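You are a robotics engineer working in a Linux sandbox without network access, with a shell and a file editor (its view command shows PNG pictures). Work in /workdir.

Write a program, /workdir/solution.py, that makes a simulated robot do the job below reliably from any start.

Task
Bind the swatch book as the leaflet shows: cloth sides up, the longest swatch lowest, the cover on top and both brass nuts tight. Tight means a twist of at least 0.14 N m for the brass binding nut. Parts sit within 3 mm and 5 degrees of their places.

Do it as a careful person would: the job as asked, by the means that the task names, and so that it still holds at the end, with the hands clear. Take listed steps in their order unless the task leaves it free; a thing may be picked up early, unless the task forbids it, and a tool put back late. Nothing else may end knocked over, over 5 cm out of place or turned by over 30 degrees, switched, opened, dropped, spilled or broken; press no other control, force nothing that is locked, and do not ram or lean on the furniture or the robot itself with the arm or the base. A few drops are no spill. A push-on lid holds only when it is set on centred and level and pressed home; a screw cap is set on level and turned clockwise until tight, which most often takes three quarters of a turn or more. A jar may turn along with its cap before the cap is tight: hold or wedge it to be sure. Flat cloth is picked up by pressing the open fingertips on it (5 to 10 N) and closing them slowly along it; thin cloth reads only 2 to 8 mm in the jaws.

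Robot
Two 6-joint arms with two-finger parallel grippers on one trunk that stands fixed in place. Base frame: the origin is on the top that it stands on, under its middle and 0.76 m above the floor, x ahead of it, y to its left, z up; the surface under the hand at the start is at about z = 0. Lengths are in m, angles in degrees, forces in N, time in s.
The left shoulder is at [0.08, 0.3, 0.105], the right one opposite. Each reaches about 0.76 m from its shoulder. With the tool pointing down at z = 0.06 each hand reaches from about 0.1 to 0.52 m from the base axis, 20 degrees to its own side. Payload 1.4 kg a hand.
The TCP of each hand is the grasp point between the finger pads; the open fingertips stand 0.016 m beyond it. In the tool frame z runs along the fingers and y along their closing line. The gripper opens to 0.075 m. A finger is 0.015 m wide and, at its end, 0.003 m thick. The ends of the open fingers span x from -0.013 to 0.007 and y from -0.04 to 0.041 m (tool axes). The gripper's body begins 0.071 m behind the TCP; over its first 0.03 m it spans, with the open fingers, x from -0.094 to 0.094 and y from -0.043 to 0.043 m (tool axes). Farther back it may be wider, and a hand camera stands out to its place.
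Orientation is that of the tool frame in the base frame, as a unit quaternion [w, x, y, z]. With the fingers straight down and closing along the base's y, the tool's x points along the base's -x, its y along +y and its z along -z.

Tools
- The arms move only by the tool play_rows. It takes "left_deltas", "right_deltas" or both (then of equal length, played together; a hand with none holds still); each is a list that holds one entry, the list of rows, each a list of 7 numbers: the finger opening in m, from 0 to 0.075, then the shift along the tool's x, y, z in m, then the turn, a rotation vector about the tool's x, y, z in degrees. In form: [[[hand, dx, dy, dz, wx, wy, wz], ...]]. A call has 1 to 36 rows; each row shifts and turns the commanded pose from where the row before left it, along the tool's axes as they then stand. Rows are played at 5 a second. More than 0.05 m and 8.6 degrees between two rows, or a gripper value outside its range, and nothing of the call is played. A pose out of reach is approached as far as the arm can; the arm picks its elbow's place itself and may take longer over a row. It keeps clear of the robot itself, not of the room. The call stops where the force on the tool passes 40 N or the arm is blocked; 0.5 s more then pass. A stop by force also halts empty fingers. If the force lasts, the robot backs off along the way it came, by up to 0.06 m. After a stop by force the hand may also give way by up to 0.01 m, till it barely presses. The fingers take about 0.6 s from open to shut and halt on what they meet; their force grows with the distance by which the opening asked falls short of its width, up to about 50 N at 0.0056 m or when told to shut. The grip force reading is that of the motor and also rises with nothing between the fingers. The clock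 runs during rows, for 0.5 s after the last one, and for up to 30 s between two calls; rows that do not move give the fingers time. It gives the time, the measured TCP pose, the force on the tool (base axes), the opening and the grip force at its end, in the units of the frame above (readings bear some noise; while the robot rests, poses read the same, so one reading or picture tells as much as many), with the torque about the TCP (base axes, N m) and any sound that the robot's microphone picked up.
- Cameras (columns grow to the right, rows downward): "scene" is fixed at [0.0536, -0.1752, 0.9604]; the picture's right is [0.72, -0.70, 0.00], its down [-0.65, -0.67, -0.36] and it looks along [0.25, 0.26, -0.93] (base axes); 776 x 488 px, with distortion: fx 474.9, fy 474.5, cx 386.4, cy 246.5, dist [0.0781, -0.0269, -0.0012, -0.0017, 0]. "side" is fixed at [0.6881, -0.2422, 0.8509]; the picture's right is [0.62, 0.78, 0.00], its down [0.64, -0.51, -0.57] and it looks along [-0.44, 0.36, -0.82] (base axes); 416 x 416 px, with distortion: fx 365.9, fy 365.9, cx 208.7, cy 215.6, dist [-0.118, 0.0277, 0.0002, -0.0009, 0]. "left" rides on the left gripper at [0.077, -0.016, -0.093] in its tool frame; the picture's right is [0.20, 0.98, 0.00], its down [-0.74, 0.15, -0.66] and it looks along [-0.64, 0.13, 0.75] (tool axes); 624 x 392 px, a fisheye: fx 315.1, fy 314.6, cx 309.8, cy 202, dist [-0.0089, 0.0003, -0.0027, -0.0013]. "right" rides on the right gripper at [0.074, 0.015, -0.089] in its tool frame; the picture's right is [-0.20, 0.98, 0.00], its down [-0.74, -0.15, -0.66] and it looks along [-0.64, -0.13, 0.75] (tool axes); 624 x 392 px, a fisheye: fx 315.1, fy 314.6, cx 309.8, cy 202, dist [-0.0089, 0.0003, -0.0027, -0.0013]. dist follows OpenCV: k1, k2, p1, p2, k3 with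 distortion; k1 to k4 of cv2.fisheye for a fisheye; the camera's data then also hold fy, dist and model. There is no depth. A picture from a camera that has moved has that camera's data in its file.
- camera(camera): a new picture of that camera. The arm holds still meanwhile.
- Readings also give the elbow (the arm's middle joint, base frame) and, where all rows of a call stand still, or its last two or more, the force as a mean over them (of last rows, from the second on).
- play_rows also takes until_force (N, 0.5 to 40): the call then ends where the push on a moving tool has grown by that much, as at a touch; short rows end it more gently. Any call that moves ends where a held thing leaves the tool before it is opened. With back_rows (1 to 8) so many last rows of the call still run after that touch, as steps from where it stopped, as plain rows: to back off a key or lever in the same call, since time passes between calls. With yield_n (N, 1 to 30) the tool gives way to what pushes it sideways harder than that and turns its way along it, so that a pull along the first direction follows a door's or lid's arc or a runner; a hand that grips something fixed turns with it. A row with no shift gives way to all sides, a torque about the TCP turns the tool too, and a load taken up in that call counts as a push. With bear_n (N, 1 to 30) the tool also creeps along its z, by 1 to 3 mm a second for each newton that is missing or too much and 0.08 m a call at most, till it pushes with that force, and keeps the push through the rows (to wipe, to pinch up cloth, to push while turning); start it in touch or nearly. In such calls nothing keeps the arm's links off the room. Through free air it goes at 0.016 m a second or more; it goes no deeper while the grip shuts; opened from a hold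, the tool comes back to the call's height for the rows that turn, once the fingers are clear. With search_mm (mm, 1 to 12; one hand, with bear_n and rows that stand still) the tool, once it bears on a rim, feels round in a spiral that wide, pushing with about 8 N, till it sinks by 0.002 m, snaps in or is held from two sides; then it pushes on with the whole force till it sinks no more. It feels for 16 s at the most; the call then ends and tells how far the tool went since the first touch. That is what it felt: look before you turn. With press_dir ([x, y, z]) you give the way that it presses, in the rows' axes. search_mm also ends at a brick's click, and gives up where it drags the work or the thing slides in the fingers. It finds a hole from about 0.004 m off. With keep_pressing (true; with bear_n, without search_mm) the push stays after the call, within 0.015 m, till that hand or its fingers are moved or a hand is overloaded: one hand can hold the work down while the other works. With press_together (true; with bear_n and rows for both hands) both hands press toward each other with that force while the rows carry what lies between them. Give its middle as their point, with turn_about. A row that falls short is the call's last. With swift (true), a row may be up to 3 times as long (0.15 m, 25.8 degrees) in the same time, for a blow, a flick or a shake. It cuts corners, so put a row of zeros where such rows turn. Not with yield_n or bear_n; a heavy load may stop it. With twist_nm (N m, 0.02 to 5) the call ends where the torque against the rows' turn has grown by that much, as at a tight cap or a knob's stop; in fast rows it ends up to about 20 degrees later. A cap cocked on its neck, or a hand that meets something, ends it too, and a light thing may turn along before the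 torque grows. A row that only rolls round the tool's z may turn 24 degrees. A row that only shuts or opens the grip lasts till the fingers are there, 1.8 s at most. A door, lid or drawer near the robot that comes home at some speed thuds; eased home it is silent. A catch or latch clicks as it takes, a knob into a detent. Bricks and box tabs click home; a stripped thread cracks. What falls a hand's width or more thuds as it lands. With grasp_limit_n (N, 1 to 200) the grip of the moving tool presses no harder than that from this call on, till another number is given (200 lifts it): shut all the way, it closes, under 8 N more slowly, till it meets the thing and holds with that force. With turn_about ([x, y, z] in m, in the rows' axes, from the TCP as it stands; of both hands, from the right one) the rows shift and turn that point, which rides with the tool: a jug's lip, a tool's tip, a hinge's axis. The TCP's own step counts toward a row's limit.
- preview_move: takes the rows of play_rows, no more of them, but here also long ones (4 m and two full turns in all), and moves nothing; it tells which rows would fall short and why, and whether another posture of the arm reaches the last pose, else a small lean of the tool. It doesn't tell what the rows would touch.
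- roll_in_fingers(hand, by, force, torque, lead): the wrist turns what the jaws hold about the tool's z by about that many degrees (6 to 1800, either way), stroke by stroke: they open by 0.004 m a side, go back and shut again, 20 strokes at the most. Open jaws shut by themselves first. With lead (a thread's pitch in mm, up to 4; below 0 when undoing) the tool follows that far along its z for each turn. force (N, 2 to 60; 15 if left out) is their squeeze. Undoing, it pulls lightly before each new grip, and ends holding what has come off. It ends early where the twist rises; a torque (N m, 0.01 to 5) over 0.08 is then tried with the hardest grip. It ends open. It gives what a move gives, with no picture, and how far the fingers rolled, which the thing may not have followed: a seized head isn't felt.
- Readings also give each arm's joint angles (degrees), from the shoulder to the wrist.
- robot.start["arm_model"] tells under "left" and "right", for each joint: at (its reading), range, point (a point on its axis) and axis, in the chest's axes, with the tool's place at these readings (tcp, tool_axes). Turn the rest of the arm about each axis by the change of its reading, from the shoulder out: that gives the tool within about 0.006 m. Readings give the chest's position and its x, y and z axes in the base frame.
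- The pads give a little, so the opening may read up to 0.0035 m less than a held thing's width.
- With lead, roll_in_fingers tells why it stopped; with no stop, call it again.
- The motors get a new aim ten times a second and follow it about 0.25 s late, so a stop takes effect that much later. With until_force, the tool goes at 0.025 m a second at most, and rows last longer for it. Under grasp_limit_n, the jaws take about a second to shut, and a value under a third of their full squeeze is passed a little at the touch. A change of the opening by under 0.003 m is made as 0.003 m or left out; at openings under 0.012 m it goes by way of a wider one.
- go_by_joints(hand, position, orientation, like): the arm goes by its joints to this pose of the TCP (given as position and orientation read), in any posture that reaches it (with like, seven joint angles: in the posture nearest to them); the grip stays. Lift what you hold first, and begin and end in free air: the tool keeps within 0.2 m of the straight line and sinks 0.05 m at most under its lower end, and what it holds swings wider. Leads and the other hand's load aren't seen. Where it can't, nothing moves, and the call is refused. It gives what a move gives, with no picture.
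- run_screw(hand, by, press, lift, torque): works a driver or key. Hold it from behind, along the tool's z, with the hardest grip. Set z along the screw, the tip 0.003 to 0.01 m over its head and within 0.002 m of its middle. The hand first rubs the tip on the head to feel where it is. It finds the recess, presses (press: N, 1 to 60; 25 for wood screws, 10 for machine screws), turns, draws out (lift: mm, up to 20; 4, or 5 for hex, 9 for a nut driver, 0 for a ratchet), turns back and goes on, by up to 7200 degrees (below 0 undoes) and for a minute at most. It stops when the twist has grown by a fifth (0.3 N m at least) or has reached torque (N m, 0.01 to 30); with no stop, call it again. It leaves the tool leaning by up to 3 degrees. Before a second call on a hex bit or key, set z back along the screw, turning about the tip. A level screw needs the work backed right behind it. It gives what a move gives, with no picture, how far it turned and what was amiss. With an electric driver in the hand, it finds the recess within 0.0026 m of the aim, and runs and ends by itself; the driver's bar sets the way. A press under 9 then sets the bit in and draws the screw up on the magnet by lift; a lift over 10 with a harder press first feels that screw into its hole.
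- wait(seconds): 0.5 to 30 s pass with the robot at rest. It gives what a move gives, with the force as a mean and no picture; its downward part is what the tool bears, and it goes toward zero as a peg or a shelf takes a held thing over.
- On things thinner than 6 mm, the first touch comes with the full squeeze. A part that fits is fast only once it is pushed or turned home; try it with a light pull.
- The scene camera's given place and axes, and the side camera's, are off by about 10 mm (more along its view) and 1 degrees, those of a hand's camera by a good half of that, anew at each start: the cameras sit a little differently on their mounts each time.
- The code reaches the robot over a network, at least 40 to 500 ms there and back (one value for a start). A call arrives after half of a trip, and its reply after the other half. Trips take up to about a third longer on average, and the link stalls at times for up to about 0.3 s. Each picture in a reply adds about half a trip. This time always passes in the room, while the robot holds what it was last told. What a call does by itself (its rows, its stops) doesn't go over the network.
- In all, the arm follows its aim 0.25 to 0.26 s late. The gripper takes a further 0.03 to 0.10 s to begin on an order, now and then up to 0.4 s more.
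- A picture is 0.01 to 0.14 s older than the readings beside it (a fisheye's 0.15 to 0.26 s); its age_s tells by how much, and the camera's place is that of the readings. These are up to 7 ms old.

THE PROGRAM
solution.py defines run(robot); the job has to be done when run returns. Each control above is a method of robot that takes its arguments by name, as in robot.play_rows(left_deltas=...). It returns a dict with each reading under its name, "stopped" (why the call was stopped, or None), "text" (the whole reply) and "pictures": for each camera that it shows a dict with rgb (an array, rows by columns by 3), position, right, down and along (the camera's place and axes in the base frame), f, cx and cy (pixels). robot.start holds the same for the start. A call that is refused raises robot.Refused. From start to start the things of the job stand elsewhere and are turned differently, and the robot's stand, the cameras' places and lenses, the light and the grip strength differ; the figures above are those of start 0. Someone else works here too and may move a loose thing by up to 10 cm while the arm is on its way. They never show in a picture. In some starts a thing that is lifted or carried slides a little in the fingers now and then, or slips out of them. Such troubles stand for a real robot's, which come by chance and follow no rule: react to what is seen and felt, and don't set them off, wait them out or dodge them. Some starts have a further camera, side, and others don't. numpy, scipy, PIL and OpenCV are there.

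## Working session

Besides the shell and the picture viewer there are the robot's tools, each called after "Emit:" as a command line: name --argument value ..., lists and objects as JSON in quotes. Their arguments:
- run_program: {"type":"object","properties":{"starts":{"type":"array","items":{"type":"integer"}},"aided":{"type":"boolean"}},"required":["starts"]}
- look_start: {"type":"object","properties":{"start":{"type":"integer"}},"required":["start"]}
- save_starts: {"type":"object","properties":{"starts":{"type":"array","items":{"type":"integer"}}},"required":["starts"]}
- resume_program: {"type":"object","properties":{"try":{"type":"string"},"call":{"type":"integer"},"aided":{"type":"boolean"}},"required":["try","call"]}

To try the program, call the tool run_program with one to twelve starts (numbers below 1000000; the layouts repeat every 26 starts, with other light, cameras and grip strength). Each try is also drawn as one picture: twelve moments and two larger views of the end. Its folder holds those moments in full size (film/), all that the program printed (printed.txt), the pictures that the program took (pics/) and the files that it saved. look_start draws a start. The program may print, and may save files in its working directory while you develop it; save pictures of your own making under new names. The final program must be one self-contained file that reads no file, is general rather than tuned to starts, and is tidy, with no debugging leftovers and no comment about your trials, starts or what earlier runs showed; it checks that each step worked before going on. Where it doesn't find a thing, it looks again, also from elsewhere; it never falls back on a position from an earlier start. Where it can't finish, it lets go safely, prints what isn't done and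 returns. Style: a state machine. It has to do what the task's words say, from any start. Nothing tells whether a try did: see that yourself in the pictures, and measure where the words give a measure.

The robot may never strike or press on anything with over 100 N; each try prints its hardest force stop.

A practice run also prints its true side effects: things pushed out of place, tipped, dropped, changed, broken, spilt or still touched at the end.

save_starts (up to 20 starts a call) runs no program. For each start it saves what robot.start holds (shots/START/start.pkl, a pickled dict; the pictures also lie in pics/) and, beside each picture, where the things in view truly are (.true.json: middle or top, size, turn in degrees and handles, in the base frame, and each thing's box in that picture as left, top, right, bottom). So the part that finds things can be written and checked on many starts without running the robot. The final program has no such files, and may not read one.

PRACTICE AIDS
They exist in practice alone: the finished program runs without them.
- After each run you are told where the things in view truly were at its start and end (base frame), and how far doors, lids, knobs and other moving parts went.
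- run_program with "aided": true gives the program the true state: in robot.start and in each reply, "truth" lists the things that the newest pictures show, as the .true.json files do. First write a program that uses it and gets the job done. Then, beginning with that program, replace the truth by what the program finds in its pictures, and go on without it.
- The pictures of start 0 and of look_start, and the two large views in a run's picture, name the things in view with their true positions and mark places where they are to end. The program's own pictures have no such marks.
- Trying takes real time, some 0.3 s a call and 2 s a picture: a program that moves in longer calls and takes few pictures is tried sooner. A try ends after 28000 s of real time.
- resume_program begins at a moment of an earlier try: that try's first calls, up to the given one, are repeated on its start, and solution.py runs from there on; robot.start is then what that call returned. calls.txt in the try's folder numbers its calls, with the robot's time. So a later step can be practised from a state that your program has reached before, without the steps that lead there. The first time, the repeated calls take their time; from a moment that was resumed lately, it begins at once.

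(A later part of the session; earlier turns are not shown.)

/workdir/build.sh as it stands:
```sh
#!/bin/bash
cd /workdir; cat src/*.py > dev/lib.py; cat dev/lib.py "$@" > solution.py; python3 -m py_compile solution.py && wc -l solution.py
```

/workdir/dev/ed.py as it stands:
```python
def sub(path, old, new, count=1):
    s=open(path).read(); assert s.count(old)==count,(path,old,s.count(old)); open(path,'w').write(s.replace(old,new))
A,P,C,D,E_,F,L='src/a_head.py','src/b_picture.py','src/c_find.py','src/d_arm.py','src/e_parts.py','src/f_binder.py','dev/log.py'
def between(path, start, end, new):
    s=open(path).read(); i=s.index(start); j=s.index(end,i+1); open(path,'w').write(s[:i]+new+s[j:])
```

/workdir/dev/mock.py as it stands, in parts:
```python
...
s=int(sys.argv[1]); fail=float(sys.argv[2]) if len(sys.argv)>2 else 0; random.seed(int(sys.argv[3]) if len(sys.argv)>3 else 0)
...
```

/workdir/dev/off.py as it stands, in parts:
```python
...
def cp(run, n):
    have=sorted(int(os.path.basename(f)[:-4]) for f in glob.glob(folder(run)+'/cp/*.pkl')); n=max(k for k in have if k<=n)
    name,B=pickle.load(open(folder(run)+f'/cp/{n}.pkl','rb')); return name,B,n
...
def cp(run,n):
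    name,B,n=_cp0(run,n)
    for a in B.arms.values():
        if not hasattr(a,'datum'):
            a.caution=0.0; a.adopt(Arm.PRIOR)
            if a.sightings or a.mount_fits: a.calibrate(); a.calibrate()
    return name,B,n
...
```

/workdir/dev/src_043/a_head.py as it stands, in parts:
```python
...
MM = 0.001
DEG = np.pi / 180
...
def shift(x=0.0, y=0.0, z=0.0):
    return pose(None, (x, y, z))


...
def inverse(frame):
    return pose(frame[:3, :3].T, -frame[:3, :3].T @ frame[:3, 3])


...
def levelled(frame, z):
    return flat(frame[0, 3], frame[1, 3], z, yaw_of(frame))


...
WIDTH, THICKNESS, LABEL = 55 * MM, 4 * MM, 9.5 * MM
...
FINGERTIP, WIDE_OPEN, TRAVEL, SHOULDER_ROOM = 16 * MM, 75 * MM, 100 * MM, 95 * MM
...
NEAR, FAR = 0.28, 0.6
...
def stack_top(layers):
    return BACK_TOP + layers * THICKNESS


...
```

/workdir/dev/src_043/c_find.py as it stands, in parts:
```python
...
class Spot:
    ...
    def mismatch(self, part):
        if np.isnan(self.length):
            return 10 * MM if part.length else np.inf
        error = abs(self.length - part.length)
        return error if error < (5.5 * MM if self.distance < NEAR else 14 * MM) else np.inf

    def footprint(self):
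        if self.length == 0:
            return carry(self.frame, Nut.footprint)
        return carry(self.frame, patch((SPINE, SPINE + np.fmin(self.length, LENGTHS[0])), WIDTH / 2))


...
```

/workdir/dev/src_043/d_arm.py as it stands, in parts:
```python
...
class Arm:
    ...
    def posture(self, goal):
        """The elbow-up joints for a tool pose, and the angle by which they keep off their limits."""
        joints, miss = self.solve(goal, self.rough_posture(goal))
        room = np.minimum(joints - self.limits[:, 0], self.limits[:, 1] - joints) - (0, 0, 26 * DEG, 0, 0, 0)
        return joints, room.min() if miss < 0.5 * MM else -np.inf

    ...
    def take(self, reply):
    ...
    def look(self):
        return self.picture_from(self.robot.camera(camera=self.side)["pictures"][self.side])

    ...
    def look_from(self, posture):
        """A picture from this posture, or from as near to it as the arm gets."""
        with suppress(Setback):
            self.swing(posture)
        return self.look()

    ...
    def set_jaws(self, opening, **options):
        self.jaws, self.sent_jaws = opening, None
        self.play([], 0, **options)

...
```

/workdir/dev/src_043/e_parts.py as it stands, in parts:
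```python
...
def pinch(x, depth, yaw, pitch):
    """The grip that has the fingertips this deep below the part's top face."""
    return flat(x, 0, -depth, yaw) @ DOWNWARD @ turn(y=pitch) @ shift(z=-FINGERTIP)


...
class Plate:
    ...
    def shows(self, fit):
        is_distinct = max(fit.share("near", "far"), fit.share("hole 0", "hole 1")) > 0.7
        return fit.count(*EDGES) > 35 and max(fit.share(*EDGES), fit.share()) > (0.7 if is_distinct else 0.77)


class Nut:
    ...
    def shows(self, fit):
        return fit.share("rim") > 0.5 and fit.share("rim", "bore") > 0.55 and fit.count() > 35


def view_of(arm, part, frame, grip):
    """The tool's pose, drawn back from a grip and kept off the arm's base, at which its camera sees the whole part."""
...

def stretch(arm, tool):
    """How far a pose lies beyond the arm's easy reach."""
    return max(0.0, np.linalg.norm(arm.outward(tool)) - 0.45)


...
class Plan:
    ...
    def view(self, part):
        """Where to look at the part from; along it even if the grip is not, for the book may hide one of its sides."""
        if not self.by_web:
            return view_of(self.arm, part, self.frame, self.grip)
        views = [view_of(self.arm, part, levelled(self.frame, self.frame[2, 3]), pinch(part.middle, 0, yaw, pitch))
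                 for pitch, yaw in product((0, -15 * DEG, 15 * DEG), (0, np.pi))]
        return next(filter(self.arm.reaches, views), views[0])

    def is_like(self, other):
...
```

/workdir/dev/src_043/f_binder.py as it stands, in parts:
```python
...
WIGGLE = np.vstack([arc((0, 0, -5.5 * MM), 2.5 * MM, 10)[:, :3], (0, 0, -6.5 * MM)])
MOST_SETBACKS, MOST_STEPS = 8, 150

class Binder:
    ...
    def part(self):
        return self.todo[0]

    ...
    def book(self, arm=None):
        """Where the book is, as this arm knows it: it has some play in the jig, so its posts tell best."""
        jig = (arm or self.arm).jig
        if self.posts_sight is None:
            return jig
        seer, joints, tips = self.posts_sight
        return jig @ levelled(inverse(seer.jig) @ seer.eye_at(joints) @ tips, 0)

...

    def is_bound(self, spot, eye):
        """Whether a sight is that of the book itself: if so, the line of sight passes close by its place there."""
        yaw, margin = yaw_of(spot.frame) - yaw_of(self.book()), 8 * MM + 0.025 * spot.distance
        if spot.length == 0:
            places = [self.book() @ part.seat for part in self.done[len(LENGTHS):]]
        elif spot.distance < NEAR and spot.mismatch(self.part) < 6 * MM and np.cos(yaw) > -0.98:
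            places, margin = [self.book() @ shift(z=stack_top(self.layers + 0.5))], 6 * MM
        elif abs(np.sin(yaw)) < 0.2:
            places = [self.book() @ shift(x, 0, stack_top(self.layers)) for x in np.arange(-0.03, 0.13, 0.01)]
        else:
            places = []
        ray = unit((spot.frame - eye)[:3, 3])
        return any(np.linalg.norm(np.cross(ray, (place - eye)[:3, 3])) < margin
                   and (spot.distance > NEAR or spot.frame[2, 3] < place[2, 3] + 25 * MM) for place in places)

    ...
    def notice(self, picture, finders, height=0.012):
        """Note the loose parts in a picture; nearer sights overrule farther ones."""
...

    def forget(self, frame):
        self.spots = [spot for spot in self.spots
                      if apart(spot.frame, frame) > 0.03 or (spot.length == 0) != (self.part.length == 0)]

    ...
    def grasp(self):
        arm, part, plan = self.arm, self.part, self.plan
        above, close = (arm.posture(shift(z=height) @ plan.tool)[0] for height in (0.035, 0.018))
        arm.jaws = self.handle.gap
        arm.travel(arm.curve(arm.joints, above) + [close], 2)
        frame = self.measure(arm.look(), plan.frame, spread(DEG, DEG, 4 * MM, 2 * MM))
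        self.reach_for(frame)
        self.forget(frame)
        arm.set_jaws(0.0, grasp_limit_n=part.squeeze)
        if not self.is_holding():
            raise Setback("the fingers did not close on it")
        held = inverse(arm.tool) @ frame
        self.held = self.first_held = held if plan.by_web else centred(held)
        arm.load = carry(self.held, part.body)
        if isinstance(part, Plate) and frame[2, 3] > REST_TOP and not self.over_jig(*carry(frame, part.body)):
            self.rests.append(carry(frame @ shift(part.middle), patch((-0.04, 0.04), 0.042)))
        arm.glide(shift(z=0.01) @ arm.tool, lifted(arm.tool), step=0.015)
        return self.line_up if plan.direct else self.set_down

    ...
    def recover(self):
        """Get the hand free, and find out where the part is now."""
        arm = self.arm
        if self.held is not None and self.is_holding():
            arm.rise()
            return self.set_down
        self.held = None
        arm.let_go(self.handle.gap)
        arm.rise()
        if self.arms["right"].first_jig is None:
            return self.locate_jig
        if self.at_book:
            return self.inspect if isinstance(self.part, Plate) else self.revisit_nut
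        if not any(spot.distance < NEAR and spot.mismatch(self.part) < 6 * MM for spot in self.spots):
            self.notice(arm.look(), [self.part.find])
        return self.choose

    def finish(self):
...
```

```bash
cd /workdir && sed -n 484,622p runs/043_start80/log.txt | cut -c1-170 | grep -v "settled\|^    seen $" | head -110; tail -3 runs/043_start167/log.txt | cut -c1-150; grep -n "HARNESS\|SETBACK" runs/043_start167/log.txt | cut -c1-120 | tail -14
```

```text
HARNESS: drop 8 the cover from [8.8 33.0 34.9 | -0.6 0.5 3.3]
1042.0 #608 recover [8] left
1044.9 #610 inspect [8] left
    book (279.8 213.5 0.0 yaw -90.2 tilt 0.0 0.0) back [1.1 -0.9 0.0 | 0.0 0.0 0.3] | post 0:32/32 post 1:32/32 BACK(279 159 yaw -90)
    flat False spine:6/18 near:22/25 far:8/25 hole 0:15/20 hole 1:11/20 end:10/14 [-1.2 -0.4 -0.4 | -0.0 0.1 -0.7] TRUE(334 200 9 yaw -91 tilt 16)
    book (279.9 213.5 0.0 yaw -90.2 tilt 0.0 0.0) back [0.3 -1.0 0.0 | 0.0 0.0 0.6] | post 0:29/32 post 1:31/32 BACK(279 159 yaw -90)
    flat False spine:9/18 near:19/25 far:9/25 hole 0:11/20 hole 1:9/20 end:6/14 [-0.2 -1.5 -0.2 | -0.0 0.0 0.2] TRUE(334 200 9 yaw -91 tilt 16)
1050.9 #614 press [8] left
1066.0 #617 inspect [8] left
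    book (279.8 213.5 0.0 yaw -90.2 tilt 0.0 0.0) back [0.9 -1.1 0.0 | 0.0 0.0 0.2] | post 0:31/32 post 1:32/32 BACK(279 159 yaw -90)
    flat False spine:8/18 near:23/25 far:9/25 hole 0:15/20 hole 1:10/20 end:9/14 [-1.2 -0.3 -0.3 | -0.0 0.1 -0.6] TRUE(334 200 9 yaw -91 tilt 16)
    book (279.9 213.5 0.0 yaw -90.3 tilt 0.0 0.0) back [0.6 -0.9 0.0 | 0.0 0.0 0.5] | post 0:31/32 post 1:28/32 BACK(279 159 yaw -90)
    flat False spine:8/18 near:24/25 far:0/25 hole 0:15/20 hole 1:11/20 end:10/14 [0.3 -0.1 -0.2 | 0.0 -0.0 -1.1] TRUE(334 200 9 yaw -91 tilt 16)
1072.6 #621 press [8] left
1088.0 #624 inspect [8] left
    book (279.9 213.5 0.0 yaw -90.3 tilt 0.0 0.0) back [0.9 -1.2 0.0 | 0.0 0.0 0.1] | post 0:32/32 post 1:31/32 BACK(279 159 yaw -90)
    flat False spine:15/18 near:22/25 far:12/25 hole 0:7/20 hole 1:13/20 end:4/14 [-0.1 -0.2 -0.0 | 0.0 0.0 -0.4] TRUE(334 200 9 yaw -91 tilt 16)
    book (279.9 213.5 0.0 yaw -90.3 tilt 0.0 0.0) back [0.5 -1.2 0.0 | 0.0 0.0 0.5] | post 0:31/32 post 1:26/32 BACK(279 159 yaw -90)
    flat False spine:9/18 near:24/25 far:0/25 hole 0:15/20 hole 1:12/20 end:10/14 [0.2 -0.1 -0.3 | -0.0 -0.0 -1.1] TRUE(334 200 9 yaw -91 tilt 16)
    seen 80@(330,210,30,-92)
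  SETBACK it is not in its place
1094.2 #628 recover [8] left
1101.7 #630 choose [8] left
    plan left (397.4 123.0 17.0 yaw 78.7 tilt 0.0 0.0) S 0  over 0
1101.7 #631 approach [8] left
  SETBACK it is not where it was seen
1109.7 #635 recover [8] left
1113.2 #637 choose [8] left
    plan left (414.9 160.1 35.4 yaw -105.7 tilt 2.2 -0.9) S 0  over 0
1113.2 #638 approach [8] left
  SETBACK it is not where it was seen
1124.1 #642 recover [8] left
1128.7 #645 choose [8] left
    plan left (358.8 128.0 17.0 yaw -104.0 tilt 0.0 0.0) S 0  over 0
1128.7 #646 approach [8] left
  SETBACK it is not where it was seen
1137.4 #650 recover [8] left
1141.5 #653 choose [8] left
1141.5 #653 survey [8] left
    seen 0@(438,-10,8,0)
    seen 0@(411,207,10,0)
    seen 0@(418,29,33,0)
    seen 87@(558,400,39,-4)
1171.0 #665 choose [8] left
    plan left (557.9 399.6 17.0 yaw -3.6 tilt 0.0 0.0) S 21 via stopover over 0
1171.0 #668 approach [8] left
  SETBACK it is not where it was seen
1180.5 #672 recover [8] left
1183.6 #675 choose [8] left
1183.6 #675 survey [8] left
    seen 0@(439,-10,10,-0)
    seen 0@(413,207,9,0)
    seen 0@(418,32,35,0)
    seen 0@(422,-54,32,-0)
    seen 86@(242,56,49,2)
1258.4 #699 choose [8] right
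    plan left (242.1 56.2 48.7 yaw 1.6 tilt 4.2 -3.5) S 0  over 0
1258.4 #700 approach [8] right
  SETBACK it is not where it was seen
1269.3 #702 recover [8] left
1273.2 #705 choose [8] left
1273.2 #705 survey [8] left
    seen 0@(439,-10,9,0)
    seen 0@(413,207,9,0)
    seen 87@(525,392,56,3)
1304.3 #717 choose [8] left
    plan left (525.2 392.5 56.1 yaw 2.7 tilt -0.4 1.2) S 15  over 0
1304.3 #718 approach [8] left
  SETBACK it is not where it was seen
1312.4 #722 recover [8] left
1315.4 #725 choose [8] left
1315.4 #725 survey [8] left
    seen 0@(438,-10,8,-0)
    seen 0@(412,206,8,0)
    seen 0@(420,26,32,0)
    seen 90@(331,207,-2,-92) nan@(297,532,62,89) 0@(411,203,10,-0)
1352.6 #739 choose [8] left
    plan left (331.0 207.0 17.0 yaw -92.0 tilt 0.0 0.0) S 20 by web over 0
1352.6 #742 approach [8] left
    seen 86@(333,206,8,-90)
    measure (334.4 199.7 8.6 yaw -91.1 tilt 15.2 -0.5) spine:13/18 near:0/0 far:25/25 hole 0:20/20 hole 1:20/20 end:13/13 TRUE(334 200 9 yaw -91 tilt 16)
    plan left (335.1 206.1 10.5 yaw -91.1 tilt 15.2 -0.5) S 20 by web over 0
1363.1 #747 grasp [8] left
    measure (334.7 200.3 8.4 yaw -90.8 tilt 15.9 -0.3) spine:9/9 near:0/0 far:20/20 hole 0:20/20 hole 1:18/20 end:9/9 TRUE(334 200 9 yaw -91 tilt 16)
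1382.8 #756 set_down [8] left
    held  [-0.2 0.1 1.9 | 1.1 0.2 0.1] at [5.8 59.2 34.4 | -15.2 0.3 -0.7] spine:14/14 near:25/25 far:16/16 hole 0:3/7 hole 1:3/8 end:14/14 op 39.4 TRUE(337 201 80 yaw -9
    held  [-0.2 0.1 2.0 | 1.0 0.0 0.0] at [84.6 -127.6 32.0 | -7.2 0.4 -0.5] spine:14/14 near:25/25 far:11/16 hole 0:7/8 hole 1:2/8 end:14/14 op 39.4 TRUE(152 121 75 yaw 
    seen 86@(149,127,7,-91) nan@(424,470,45,-133)
1394.6 #766 choose [8] left
    plan left (149.1 126.9 7.2 yaw -90.8 tilt 0.0 0.8) S 0  over 0
1394.6 #767 approach [8] left
    seen 87@(151,127,5,-91)
    measure (150.7 119.8 2.5 yaw -90.6 tilt 0.0 0.0) spine:18/18 near:25/25 far:25/25 hole 0:13/20 hole 1:14/20 end:14/14 TRUE(152 121 2 yaw -90 tilt 0)
    plan left (150.8 126.3 4.5 yaw -90.6 tilt 0.0 0.0) S 0  over 0
1401.1 #770 grasp [8] left
    measure (151.5 119.9 2.2 yaw -90.5 tilt 0.0 0.0) spine:18/18 near:23/25 far:25/25 hole 0:16/20 hole 1:11/20 end:14/14 TRUE(152 121 2 yaw -90 tilt 0)
1414.3 #777 line_up [8] left
    held  [1.5 0.2 -1.9 | -0.1 0.0 -0.1] at [85.4 -128.7 37.5 | -0.7 0.4 -1.0] spine:18/18 near:14/14 far:16/16 hole 0:9/20 hole 1:13/20 end:14/14 op 54.1 TRUE(151 120 82
    held  [1.5 0.2 -2.0 | -0.0 -0.1 -0.1] at [17.9 42.8 34.4 | -0.0 -0.0 -0.0] spine:17/18 near:14/14 far:16/16 hole 0:9/20 hole 1:9/20 end:14/14 op 54.1 TRUE(322 190 80 
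    book (279.9 213.6 0.0 yaw -90.3 tilt 0.0 0.0) back [1.5 -1.1 0.0 | 0.0 0.0 0.4] | post 0:23/32 post 1:31/32 BACK(279 159 yaw -90)
HARNESS: recovered drop 8 after 8 setbacks
  SETBACK it is not where it was seen
 999.4 #470 finish [3] left
END 1010.6 473 previews 64 todo 8
119:HARNESS: recovered drop 1 after 4 setbacks
143:HARNESS: drop 2 the swatch of 153 mm from [-16.0 32.0 61.9 | -1.0 0.3 -3.1]
152:  SETBACK it is not in its place
164:  SETBACK the left arm was stopped: stopped in row 6 (left hand): the held thing left the tool; the commanded pose i
180:HARNESS: recovered drop 2 after 3 setbacks
204:HARNESS: drop 3 the swatch of 142 mm from [-16.0 38.4 54.6 | -0.6 0.3 0.4]
213:  SETBACK it is not in its place
224:  SETBACK the fingers did not close on it
236:  SETBACK the fingers did not close on it
249:  SETBACK the left arm was stopped: stopped in row 7 (left hand): the held thing left the tool; the commanded pose i
271:  SETBACK it is not where it was seen
293:  SETBACK it is not where it was seen
315:  SETBACK it is not where it was seen
337:  SETBACK it is not where it was seen
```

```bash
cd /workdir && cat > /tmp/e.py <<'EOF'
exec(open('/workdir/dev/ed.py').read())
sub(E_, '''def stretch(arm, tool):''', '''def views_along(arm, part, frame):
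    """Those views along a part, from straight over its place, that this arm can take."""
    level = levelled(frame, frame[2, 3])
    views = (view_of(arm, part, level, pinch(part.middle, 0, yaw, pitch * DEG))
             for pitch, yaw in product((0, -15, 15), (0, np.pi)))
    return filter(arm.reaches, views)


def stretch(arm, tool):''')
sub(E_, '''        if not self.by_web:
            return view_of(self.arm, part, self.frame, self.grip)
        views = [view_of(self.arm, part, levelled(self.frame, self.frame[2, 3]), pinch(part.middle, 0, yaw, pitch))
                 for pitch, yaw in product((0, -15 * DEG, 15 * DEG), (0, np.pi))]
        return next(filter(self.arm.reaches, views), views[0])
''', '''        usual = view_of(self.arm, part, self.frame, self.grip)
        return next(views_along(self.arm, part, self.frame), usual) if self.by_web else usual
''')
sub(F, '''    def is_bound(self, spot, eye):''', '''    def pictures_near_by(self):
        """A picture from where the hand is, then one over either side of the book, which hides what falls there."""
        arm = self.arm
        yield arm.look()
        for side in (-1, 1) if self.layers else ():
            beside = self.book() @ shift(0, side * WIDTH, stack_top(self.layers))
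            for view in islice(views_along(arm, self.part, beside), 1):
                yield arm.look_from(arm.posture(view)[0])

    def is_bound(self, spot, eye):''')
sub(F, '''        if not any(spot.distance < NEAR and spot.mismatch(self.part) < 6 * MM for spot in self.spots):
            self.notice(arm.look(), [self.part.find])
        return self.choose
''', '''        pictures = self.pictures_near_by()
        while not self.is_located() and (picture := next(pictures, None)):
            self.notice(picture, [self.part.find])
        return self.choose
''')
sub(F, '''    def forget(self, frame):''', '''    def is_located(self):
        return any(spot.distance < NEAR and spot.mismatch(self.part) < 6 * MM for spot in self.spots)

    def forget(self, frame):''')
sub(F, 'MOST_SETBACKS, MOST_STEPS = 8, 150', 'MOST_SETBACKS, MOST_STEPS = 12, 180')
EOF
python3 /tmp/e.py && cat src/a_head.py | sed -n 1,110p; cat dev/off.py | head -60
```

```text
"""Bind the canvas swatch book: swatches, longest first, then the cover and the two nuts."""
from contextlib import suppress
from dataclasses import dataclass, replace
from functools import partial
from itertools import chain, islice, product
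from operator import attrgetter, itemgetter

import cv2
import numpy as np
from scipy.spatial.transform import Rotation

MM = 0.001
DEG = np.pi / 180


# --------------------------------------------------------------------------------------------
# Poses are 4 x 4 matrices. A twist is a rotation vector followed by a shift.
# --------------------------------------------------------------------------------------------

def pose(axes=None, origin=(0, 0, 0)):
    result = np.eye(4)
    if axes is not None:
        result[:3, :3] = axes
    result[:3, 3] = origin
    return result


def twist(vector):
    return pose(cv2.Rodrigues(np.array(vector[:3], float))[0], vector[3:])


def untwist(frame):
    return np.r_[Rotation.from_matrix(frame[:3, :3]).as_rotvec(), frame[:3, 3]]


def shift(x=0.0, y=0.0, z=0.0):
    return pose(None, (x, y, z))


def turn(x=0.0, y=0.0, z=0.0):
    return twist((x, y, z, 0, 0, 0))


def inverse(frame):
    return pose(frame[:3, :3].T, -frame[:3, :3].T @ frame[:3, 3])


def carry(frame, points):
    return np.asarray(points, float) @ frame[:3, :3].T + frame[:3, 3]


def flat(x, y, z, yaw):
    return shift(x, y, z) @ turn(z=yaw)


def yaw_of(frame):
    return np.arctan2(frame[1, 0], frame[0, 0])


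def tilt_of(frame):
    return np.arccos(np.clip(frame[2, 2], -1, 1))


def levelled(frame, z):
    return flat(frame[0, 3], frame[1, 3], z, yaw_of(frame))


def apart(one, other):
    return np.linalg.norm((one - other)[:2, 3])


def angle_between(one, other):
    return np.arccos(np.clip((np.sum(one[:3, :3] * other[:3, :3]) - 1) / 2, -1, 1))


def unit(vector):
    return vector / np.linalg.norm(vector)


def wrapped(angle):
    return (angle + np.pi) % (2 * np.pi) - np.pi


def adjoint(frame):
    """The matrix that takes a twist from the frame's own axes to its parent's."""
    axes, origin = frame[:3, :3], frame[:3, 3]
    return np.block([[axes, np.zeros((3, 3))], [np.cross(origin, axes.T).T, axes]])


def spread(tilt, yaw, across, height):
    """The covariance of a twist with these standard deviations."""
    return np.diag(np.square([tilt, tilt, yaw, across, across, height]))


def blend(start, end, share):
    step = untwist(inverse(start) @ end)
    return start @ twist(step * share)


# --------------------------------------------------------------------------------------------
# The kit. A plate's frame lies in its top face, midway between its holes, with x to its free
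# end. The jig's frame lies on the table, midway between its posts, with x along the book.
# --------------------------------------------------------------------------------------------

LENGTHS = [length * MM for length in (175, 164, 153, 142, 131, 120, 109, 98, 87)]
WIDTH, THICKNESS, LABEL = 55 * MM, 4 * MM, 9.5 * MM
HOLES, HOLE_RADIUS, SPINE = (-24 * MM, 24 * MM), 3.5 * MM, -37 * MM
EDGES = "near", "far", "spine", "end"
POST_TOP, POST_RADIUS, BACK_TOP, REST_TOP = 57 * MM, 2.8 * MM, 11 * MM, 13 * MM
NUT_RADIUS, NUT_HEIGHT, NUT_HEAD, NUT_BORE = 10.4 * MM, 14 * MM, 9 * MM, 3.1 * MM
"""offline access to a run: exec the library + dev logging, load checkpoints, replay replies"""
import os, sys, glob, json, pickle
os.environ['REPLAY']='1'
exec(compile(''.join(open(f).read() for f in sorted(glob.glob('/workdir/src/*.py'))+['/workdir/dev/dbg.py','/workdir/dev/log.py']),'lib_all','exec'))
def folder(run): return glob.glob(f'/workdir/runs/{run}*')[0] if not os.path.isdir(f'/workdir/runs/{run}') else f'/workdir/runs/{run}'
def cp(run, n):
    have=sorted(int(os.path.basename(f)[:-4]) for f in glob.glob(folder(run)+'/cp/*.pkl')); n=max(k for k in have if k<=n)
    name,B=pickle.load(open(folder(run)+f'/cp/{n}.pkl','rb')); return name,B,n
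def pic(run, file, B, opening=.075):
    d=json.load(open(folder(run)+f'/pics/{file}.json')); d['rgb']=cv2.imread(folder(run)+f'/pics/{file}.png')[...,::-1].copy()
    side=file.split('_')[1]
    if side not in B.arms: return Picture(d)
    a=B.arms[side]; read=camera_pose(d)@inverse(a.nominal_mount); a.joints=a.solve(read,a.posture(read)[0],a.chain)[0]; a.opening=opening; B.arm=a
    return a.picture_from(d)
class Replay:
    class Refused(Exception): pass
    def __init__(s, run, n=0):
        s.dir=folder(run); f=open(s.dir+'/replies.pkl','rb'); s.R=[]
        try:
            while True: s.R.append(pickle.load(f))
        except EOFError: pass
        s.start=s.R.pop(0)[3]; files=[f for f in sorted(glob.glob(s.dir+'/pics/*.png')) if not os.path.basename(f).startswith('000')]
        cams=[r for r in s.R if r[1]=='camera']; s.files={r[0]:f for r,f in zip(cams,files)}; s.seek(n)
    def seek(s,n): s.i=sum(r[0]<=n for r in s.R)
    def __getattr__(s, name):
        def call(**k):
            if s.i>=len(s.R): raise SystemExit('replay ended')
            n,what,args,r=s.R[s.i]
            if name=='camera':
                while what!='camera':
                    for a in s.B.arms.values(): a.take(r)
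                    s.i+=1; n,what,args,r=s.R[s.i]
                s.i+=1; c=args['camera']
                if c!=k['camera']: raise SystemExit(f'replay diverged at {n}')
                return {**r,'pictures':{c:{**r['pictures'][c],'rgb':cv2.imread(s.files[n])[...,::-1].copy()}}}
            if what=='camera': return [x for x in s.R[:s.i] if x[1]!='camera'][-1][3]
            s.i+=1; return r
        return call
def resume(run, n=None):
    if n is None: R=Replay(run); B=Binder(Proxy(R)); R.B=B; return B.prepare,B
    name,B,n=cp(run,n); R=Replay(run,n); R.B=B; B.robot=Proxy(R,n)
    for a in B.arms.values(): a.robot=B.robot
    return getattr(B,name),B
def steps(state, count):
    for _ in range(count):
        state=state()
        if not state: break
    return state
def at(run, n):
    """Binder and picture of camera call n"""
    R=Replay(run); n=min(x[0] for x in R.R if x[0]>=n and x[1]=='camera'); name,B,k=cp(run,n-1); B.robot=Proxy(R,n)
    for a in B.arms.values():
        a.robot=B.robot; last=[x for x in R.R if x[0]<n and x[1]!='camera']
        if last: a.take(last[-1][3])
    _,_,args,r=[x for x in R.R if x[0]==n][0]; c=args['camera']; d={**r['pictures'][c],'rgb':cv2.imread(R.files[n])[...,::-1].copy()}; B.robot.truth=r.get('truth',[])
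    if c not in B.arms: return B,Picture(d)
    B.arm=B.arms[c]; return B,B.arm.picture_from(d)
def view(p,*items,name='a',k=2):
    overlay('/tmp/ov',p,*items,k=k); cv2.imwrite(f'/workdir/v/{name}.png',cv2.imread('/tmp/ov.jpg'))
def bank(*patterns, states=None):
```

```bash
cd /workdir && cat > /tmp/e.py <<'EOF'
exec(open('/workdir/dev/ed.py').read())
sub(F, '''        arm = self.arm
        yield arm.look()
        for side''', '''        arm = self.arm
        arm.set_jaws(WIDE_OPEN)
        yield arm.look()
        for side''')
EOF
python3 /tmp/e.py && awk 'length>120' src/*.py; time python3 dev/mock.py 3 | tail -1; echo "RESUME='/workdir/runs/043_start80/cp/628.pkl'" > /tmp/tail.py; ./build.sh dev/dbg.py dev/log.py /tmp/tail.py; sed -n 626,631p runs/043_start80/calls.txt | cut -c1-150
```

```text
END 1107.799999999994 502 10 {'own': (0.099, 164), 'trunk': (0.112, 164), 'other': (0.135, 175)}
1999 solution.py
626 1090.2 s camera
627 1094.2 s play_rows
628 1094.3 s camera
629 1100.7 s play_rows
630 1101.7 s play_rows
631 1102.0 s preview_move
real	0m56.471s
user	0m55.018s
sys	0m0.688s
```

```bash
cd /workdir && cat > /tmp/t.py <<'EOF'
exec(open('/workdir/dev/off.py').read())
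for n in (608,628,630,637,645,653):
    name,B,k=cp('043_start80',n)
    print(n,name,[f"{s.length*1e3:.0f}@({s.frame[0,3]*1e3:.0f},{s.frame[1,3]*1e3:.0f},{s.frame[2,3]*1e3:.0f}) d{s.distance:.2f}" for s in B.spots], NEAR)
EOF
python3 /tmp/t.py; sed -n 606,640p runs/043_start80/calls.txt | cut -c1-40 | tr '\n' ';'; grep -n "NEAR" src/a_head.py
```

```text
608 recover ['0@(437,-12,8) d0.40', '0@(418,206,10) d0.37', '196@(251,90,3) d0.23', '84@(415,160,35) d0.26', 'nan@(359,128,31) d0.32', '88@(397,123,14) d0.37'] 0.28
628 recover ['0@(437,-12,8) d0.40', '0@(418,206,10) d0.37', '196@(251,90,3) d0.23', '84@(415,160,35) d0.26', 'nan@(359,128,31) d0.32', '88@(397,123,14) d0.37', '80@(330,210,30) d0.20'] 0.28
630 choose ['0@(437,-12,8) d0.40', '0@(418,206,10) d0.37', '196@(251,90,3) d0.23', '84@(415,160,35) d0.26', 'nan@(359,128,31) d0.32', '88@(397,123,14) d0.37', '80@(330,210,30) d0.20'] 0.28
637 choose ['0@(437,-12,8) d0.40', '0@(418,206,10) d0.37', '196@(251,90,3) d0.23', '84@(415,160,35) d0.26', 'nan@(359,128,31) d0.32', '80@(330,210,30) d0.20'] 0.28
645 choose ['0@(437,-12,8) d0.40', '0@(418,206,10) d0.37', '196@(251,90,3) d0.23', 'nan@(359,128,31) d0.32', '80@(330,210,30) d0.20'] 0.28
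653 survey ['0@(437,-12,8) d0.40', '0@(418,206,10) d0.37', '196@(251,90,3) d0.23', '80@(330,210,30) d0.20'] 0.28
606 1038.5 s play_rows;607 1042.0 s play_rows;608 1042.1 s camera;609 1043.6 s play_rows;610 1044.9 s play_rows;611 1046.7 s play_rows;612 1046.8 s camera;613 1050.9 s play_rows;614 1051.0 s camera;615 1062.5 s play_rows;616 1064.7 s play_rows;617 1066.0 s play_rows;618 1068.4 s play_rows;619 1068.5 s camera;620 1072.6 s play_rows;621 1072.7 s camera;622 1084.5 s play_rows;623 1086.8 s play_rows;624 1088.0 s play_rows;625 1090.1 s play_rows;626 1090.2 s camera;627 1094.2 s play_rows;628 1094.3 s camera;629 1100.7 s play_rows;630 1101.7 s play_rows;631 1102.0 s preview_move;632 1105.9 s play_rows;633 1106.0 s camera;634 1109.7 s play_rows;635 1109.8 s camera;636 1112.1 s play_rows;637 1113.2 s play_rows;638 1113.4 s preview_move;639 1120.3 s play_rows;640 1120.5 s camera;124:NEAR, FAR = 0.28, 0.6
```

```bash
cd /workdir && cat > /tmp/e.py <<'EOF'
exec(open('/workdir/dev/ed.py').read())
sub(F, '''            for view in islice(views_along(arm, self.part, beside), 1):
                yield''', '''            for view in islice(views_along(arm, self.part, beside), 1):
                self.forget(beside)
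                yield''')
sub(F, '''        held = inverse(arm.tool) @ frame
        self.held = self.first_held''', '''        self.spots = [replace(spot, distance=FAR) if spot.shows(part) else spot for spot in self.spots]
        held = inverse(arm.tool) @ frame
        self.held = self.first_held''')
sub(F, '''    def is_located(self):
        return any(spot.distance < NEAR and spot.mismatch(self.part) < 6 * MM for spot in self.spots)

''', '')
sub(F, '''        while not self.is_located() and (picture := next(pictures, None)):''',
 '''        while not any(spot.shows(self.part) for spot in self.spots) and (picture := next(pictures, None)):''')
sub(F, '''        elif spot.distance < NEAR and spot.mismatch(self.part) < 6 * MM and np.cos(yaw) > -0.98:''',
 '''        elif spot.shows(self.part) and np.cos(yaw) > -0.98:''')
sub(C, '''    def footprint(self):
        if self.length == 0:''', '''    def shows(self, part):
        """Whether this is a near sight of that part."""
        return self.distance < NEAR and self.mismatch(part) < 6 * MM

    def footprint(self):
        if self.length == 0:''')
EOF
python3 /tmp/e.py && awk 'length>120' src/*.py; cat dev/ed.py | head -20; grep -n "shows(" src/f_binder.py | cut -c1-140; cat > /tmp/tail.py <<'EOF'
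RESUME='/workdir/runs/043_start80/cp/628.pkl'
_recover = Binder.recover
def recover(B):
    if B.robot.n == 628: B.spots = [replace(s, distance=FAR) if s.shows(B.part) else s for s in B.spots]
    return _recover(B)
Binder.recover = recover
EOF
./build.sh dev/dbg.py dev/log.py /tmp/tail.py; python3 dev/mock.py 3 | tail -1
```

```text
def sub(path, old, new, count=1):
    s=open(path).read(); assert s.count(old)==count,(path,old,s.count(old)); open(path,'w').write(s.replace(old,new))
A,P,C,D,E_,F,L='src/a_head.py','src/b_picture.py','src/c_find.py','src/d_arm.py','src/e_parts.py','src/f_binder.py','dev/log.py'
def between(path, start, end, new):
    s=open(path).read(); i=s.index(start); j=s.index(end,i+1); open(path,'w').write(s[:i]+new+s[j:])
99:        elif spot.shows(self.part) and np.cos(yaw) > -0.98:
169:        if part.shows(fit):
174:        return part.shows(fit)
194:        return part.shows(fit) and apart(nut, self.book() @ part.seat) < 8 * MM
395:        if not part.shows(fit):
434:        self.spots = [replace(spot, distance=FAR) if spot.shows(part) else spot for spot in self.spots]
691:        while not any(spot.shows(self.part) for spot in self.spots) and (picture := next(pictures, None)):
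2007 solution.py
END 1107.799999999994 502 10 {'own': (0.099, 164), 'trunk': (0.112, 164), 'other': (0.135, 175)}
```

```bash
cd /workdir && sed -i 's/spot\.shows(/spot.identifies(/g' src/f_binder.py && sed -i 's/    def shows(self, part):/    def identifies(self, part):/' src/c_find.py && sed -i 's/s\.shows(B.part)/s.identifies(B.part)/' /tmp/tail.py && awk 'length>120' src/*.py; ./build.sh dev/dbg.py dev/log.py /tmp/tail.py; ls runs | tail -8
```

```text
2007 solution.py
041_start32
042_start32
043_start167
043_start174
043_start178
043_start191
043_start41
043_start80
```

Emit:
resume_program --try "043_start80" --call 628 --aided true

```text
start 80: the program ran to its end; ended at 1526 s after 198 calls; force stops 0; side effects: none; picture: runs/044_start80/film.png
truly, at the start (base frame, m): blue canvas swatch middle [0.314, -0.108, 0.015], turned -87.0 degrees; beige canvas swatch middle [0.172, 0.369, 0.015], turned -89.0 degrees; green canvas swatch middle [0.427, 0.373, 0.015], turned -89.0 degrees; yellow canvas swatch middle [0.144, -0.115, 0.015], turned -87.0 degrees; red canvas swatch middle [0.257, 0.37, 0.015], turned -89.0 degrees; grey canvas swatch middle [0.399, -0.104, 0.015], turned -87.0 degrees; teal canvas swatch middle [0.229, -0.112, 0.015], turned -87.0 degrees; orange canvas swatch middle [0.342, 0.371, 0.015], turned -89.0 degrees; swatch book cover middle [0.436, 0.123, 0.015], turned -106.0 degrees; brass binding nut middle [0.441, -0.012, 0.007], turned 2.0 degrees; brass binding nut middle [0.415, 0.205, 0.007], turned -3.0 degrees; rain hood middle [0.36, -0.3, 0.016], turned 0.0 degrees; swatch rest middle [0.299, 0.371, 0.007], turned -89.0 degrees; cover pole middle [0.38, -0.45, 0.099], turned 0.0 degrees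; knurled hood nut middle [0.5, -0.39, 0.012], turned 0.0 degrees; cracked louver middle [0.23, -0.31, 0.017], turned 0.0 degrees
truly, at the end (base frame, m): blue canvas swatch middle [0.28, 0.161, 0.013], turned -89.0 degrees; beige canvas swatch middle [0.28, 0.168, 0.017], turned -90.0 degrees; green canvas swatch middle [0.28, 0.172, 0.021], turned -90.0 degrees; yellow canvas swatch middle [0.28, 0.178, 0.025], turned -90.0 degrees; red canvas swatch middle [0.279, 0.183, 0.029], turned -90.0 degrees; grey canvas swatch middle [0.279, 0.189, 0.033], turned -90.0 degrees; teal canvas swatch middle [0.279, 0.194, 0.037], turned -89.0 degrees; orange canvas swatch middle [0.279, 0.201, 0.041], turned -90.0 degrees; swatch book cover middle [0.279, 0.206, 0.045], turned -90.0 degrees; brass binding nut middle [0.28, 0.189, 0.054], turned -15.0 degrees; brass binding nut middle [0.279, 0.237, 0.054], turned -19.0 degrees; scrap tray middle [0.215, -0.46, 0.014], turned 0.0 degrees; cracked louver middle [0.23, -0.31, 0.017], turned 0.0 degrees; swatch rest middle [0.299, 0.371, 0.007], turned -89.0 degrees; cover pole middle [0.38, -0.45, 0.099], turned 0.0 degrees; rain hood middle [0.36, -0.3, 0.016], turned 0.0 degrees
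Setback with the cover: it is no longer under the hand
Setback with the cover: it is not where it was seen
The book is bound.
```

```bash
cd /workdir; cut -c1-190 runs/044_start80/log.txt | grep -v settled | head -50; tail -12 runs/044_start80/log.txt | cut -c1-170
```

```text
   0.0 #628 recover [8] left
    seen 
    seen 
    seen 85@(332,220,39,-91)
1109.0 #636 choose [8] left
    plan left (332.2 220.2 39.4 yaw -91.2 tilt 25.8 -0.8) S 30 by web over 0
1109.0 #639 approach [8] left
    seen 84@(332,222,40,-92)
  SETBACK it is no longer under the hand
1114.7 #641 recover [8] left
1121.7 #643 choose [8] left
    plan left (397.4 123.0 17.0 yaw 78.7 tilt 0.0 0.0) S 0  over 0
1121.7 #644 approach [8] left
    seen 
    seen 
  SETBACK it is not where it was seen
1132.9 #648 recover [8] left
1136.5 #650 choose [8] left
    plan left (332.4 221.6 40.2 yaw -91.5 tilt 26.2 -0.5) S 30 by web over 0
1136.5 #653 approach [8] left
    seen 
    seen 87@(335,213,24,-91)
    measure (333.5 202.2 10.9 yaw -91.2 tilt 15.6 -1.9) spine:18/18 near:13/24 far:25/25 hole 0:20/20 hole 1:20/20 end:14/14 TRUE(334 200 9 yaw -91 tilt 16)
    plan left (334.2 208.6 13.0 yaw -91.2 tilt 15.6 -1.9) S 20 by web over 0
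1150.0 #660 grasp [8] left
    measure (334.4 199.5 8.8 yaw -90.8 tilt 16.0 -0.7) spine:9/9 near:0/0 far:21/21 hole 0:20/20 hole 1:20/20 end:9/9 TRUE(334 200 9 yaw -91 tilt 16)
1171.7 #670 set_down [8] left
    held  [-0.3 -0.4 1.6 | 0.9 -0.4 0.1] at [7.8 57.3 35.9 | -15.2 0.1 -0.8] spine:14/14 near:25/25 far:16/16 hole 0:6/8 hole 1:2/8 end:14/14 op 39.4 TRUE(335 199 81 yaw -90 tilt 14)
    held  [-0.3 -0.4 1.6 | 0.9 -0.4 0.1] at [85.3 -128.8 31.2 | -7.1 0.1 -0.7] spine:13/14 near:25/25 far:16/16 hole 0:5/8 hole 1:1/8 end:14/14 op 39.4 TRUE(150 120 75 yaw -90 tilt 6)
    seen 86@(148,126,7,-91) 88@(280,133,13,-0)
1183.8 #680 choose [8] left
    plan left (147.6 125.6 7.1 yaw -90.6 tilt 0.1 1.1) S 0  over 0
1183.8 #681 approach [8] left
    seen 86@(150,127,5,-90)
    measure (149.7 119.5 2.4 yaw -90.4 tilt 0.0 0.0) spine:18/18 near:25/25 far:25/25 hole 0:14/20 hole 1:18/20 end:14/14 TRUE(151 120 2 yaw -90 tilt 0)
    plan left (149.7 126.0 4.4 yaw -90.4 tilt 0.0 0.0) S 0  over 0
1190.8 #684 grasp [8] left
    measure (149.4 118.9 2.0 yaw -90.4 tilt 0.0 0.0) spine:18/18 near:25/25 far:25/25 hole 0:16/20 hole 1:14/20 end:14/14 TRUE(151 120 2 yaw -90 tilt 0)
1202.4 #690 line_up [8] left
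    held  [-0.7 0.2 -1.8 | -0.0 0.1 -0.2] at [85.1 -131.4 38.8 | -0.7 0.2 -0.7] spine:18/18 near:13/13 far:16/16 hole 0:5/20 hole 1:10/20 end:14/14 op 54.1 TRUE(148 120 83 yaw -90 tilt 0)
    held  [-0.7 0.2 -1.9 | 0.1 0.1 -0.2] at [14.5 39.2 34.0 | -0.2 -0.1 -0.0] spine:18/18 near:13/13 far:16/16 hole 0:6/20 hole 1:9/20 end:14/14 op 54.1 TRUE(318 193 80 yaw -89 tilt 0)
    book (279.9 213.6 0.0 yaw -90.3 tilt 0.0 0.0) back [1.2 -0.8 0.0 | 0.0 0.0 0.3] | post 0:21/32 post 1:29/32 BACK(279 159 yaw -90)
1207.3 #694 thread [8] left
    held  [-0.7 0.2 -1.9 | 0.2 0.1 -0.2] at [1.0 -0.1 17.9 | -0.0 -0.0 0.1] spine:18/18 near:13/13 far:16/16 hole 0:5/20 hole 1:9/20 end:13/14 op 54.1 TRUE(279 205 64 yaw -90 tilt 0)
    book (279.8 213.6 0.0 yaw -90.3 tilt 0.0 0.0) back [1.1 -0.8 0.0 | 0.0 0.0 0.3] | post 0:0/0 post 1:0/0 BACK(279 159 yaw -90)
    held  [-0.7 0.1 -2.0 | 0.4 -0.1 -0.1] at [0.8 -0.1 6.9 | 0.3 -0.2 0.2] spine:18/18 near:13/13 far:17/17 hole 0:13/20 hole 1:8/20 end:14/14 op 54.1 TRUE(279 206 53 yaw -90 tilt 0)
1214.4 #699 lay_down [8] left
1217.8 #702 inspect [8] left
    book (279.9 213.6 0.0 yaw -90.3 tilt 0.0 0.0) back [-0.0 -0.4 0.0 | 0.0 0.0 0.5] | post 0:32/32 post 1:32/32 BACK(279 159 yaw -90)
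    flat True spine:17/18 near:25/25 far:25/25 hole 0:10/20 hole 1:8/20 end:14/14 [0.1 -0.7 -0.4 | -0.0 0.1 -0.4] TRUE(279 206 45 yaw -90 tilt 0)
    ! 818 play_rows {'grasp_limit_n': 200, 'twist_nm': 0.22} stopped in row 20 (left hand): the torque grew by the amount asked; the commanded pose is now the measured on
    turned True 5.43 (-1.6 -0.6 0.7 yaw 61.5 tilt -0.1 0.5) j6 2 F [ 0.9  0.8 -0.2] M [0.06, 0.01, -0.06] op 19.2 60.3
1510.1 #818 wind_back [10] left
    nut True (-1.0 0.6 1.1 yaw -0.0 tilt 0.0 0.0) in hand [ 0.34 -2.4   5.03] rim:40/48 bore:19/20 wall:19/22 TRUE(280 189 54 yaw -11 tilt 0) TRUE(280 237 54 yaw -19 tilt
1513.7 #821 tighten [10] left
    ! 822 play_rows {'grasp_limit_n': 200, 'twist_nm': 0.22} stopped in row 4 (left hand): the torque grew by the amount asked; the commanded pose is now the measured one
    turned True 5.44 (-0.4 0.2 1.2 yaw 163.9 tilt -0.3 -0.2) j6 94 F [ 2.3 -0.3  1.1] M [0.1, 0.13, -0.18] op 19.8 59.5
1515.9 #822 check_nut [10] left
    nut True (-0.3 0.3 1.2 yaw 0.0 tilt 0.0 0.0) in hand [ 0.74 -0.18  4.94] rim:41/48 bore:18/20 wall:16/22 TRUE(280 189 54 yaw -15 tilt 0) TRUE(279 237 54 yaw -19 tilt 
    DONE the second nut
1519.2 #825 finish [11] left
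END 1525.7 826 previews 18 todo 0
```

```bash
cd /workdir && cp -r src dev/src_044 && ./build.sh && awk 'length>120' solution.py; grep -n -i "open(\|pickle\|truth\|debug\|trial\|start [0-9]\|TODO:" solution.py; python3 -m pyflakes solution.py 2>/dev/null | head; grep -n "print(" solution.py
```

```text
1887 solution.py
1875:        if self.todo:
543:    def footprint(self):
1213:                print(f"Setback with {self.part.name}: {trouble}")
1383:        points += [spot.footprint() for spot in self.spots
1882:                print(f"While clearing the hands: {trouble}")
1883:        print("Not done: " + ", ".join(part.name for part in self.todo) if self.todo else "The book is bound.")
```

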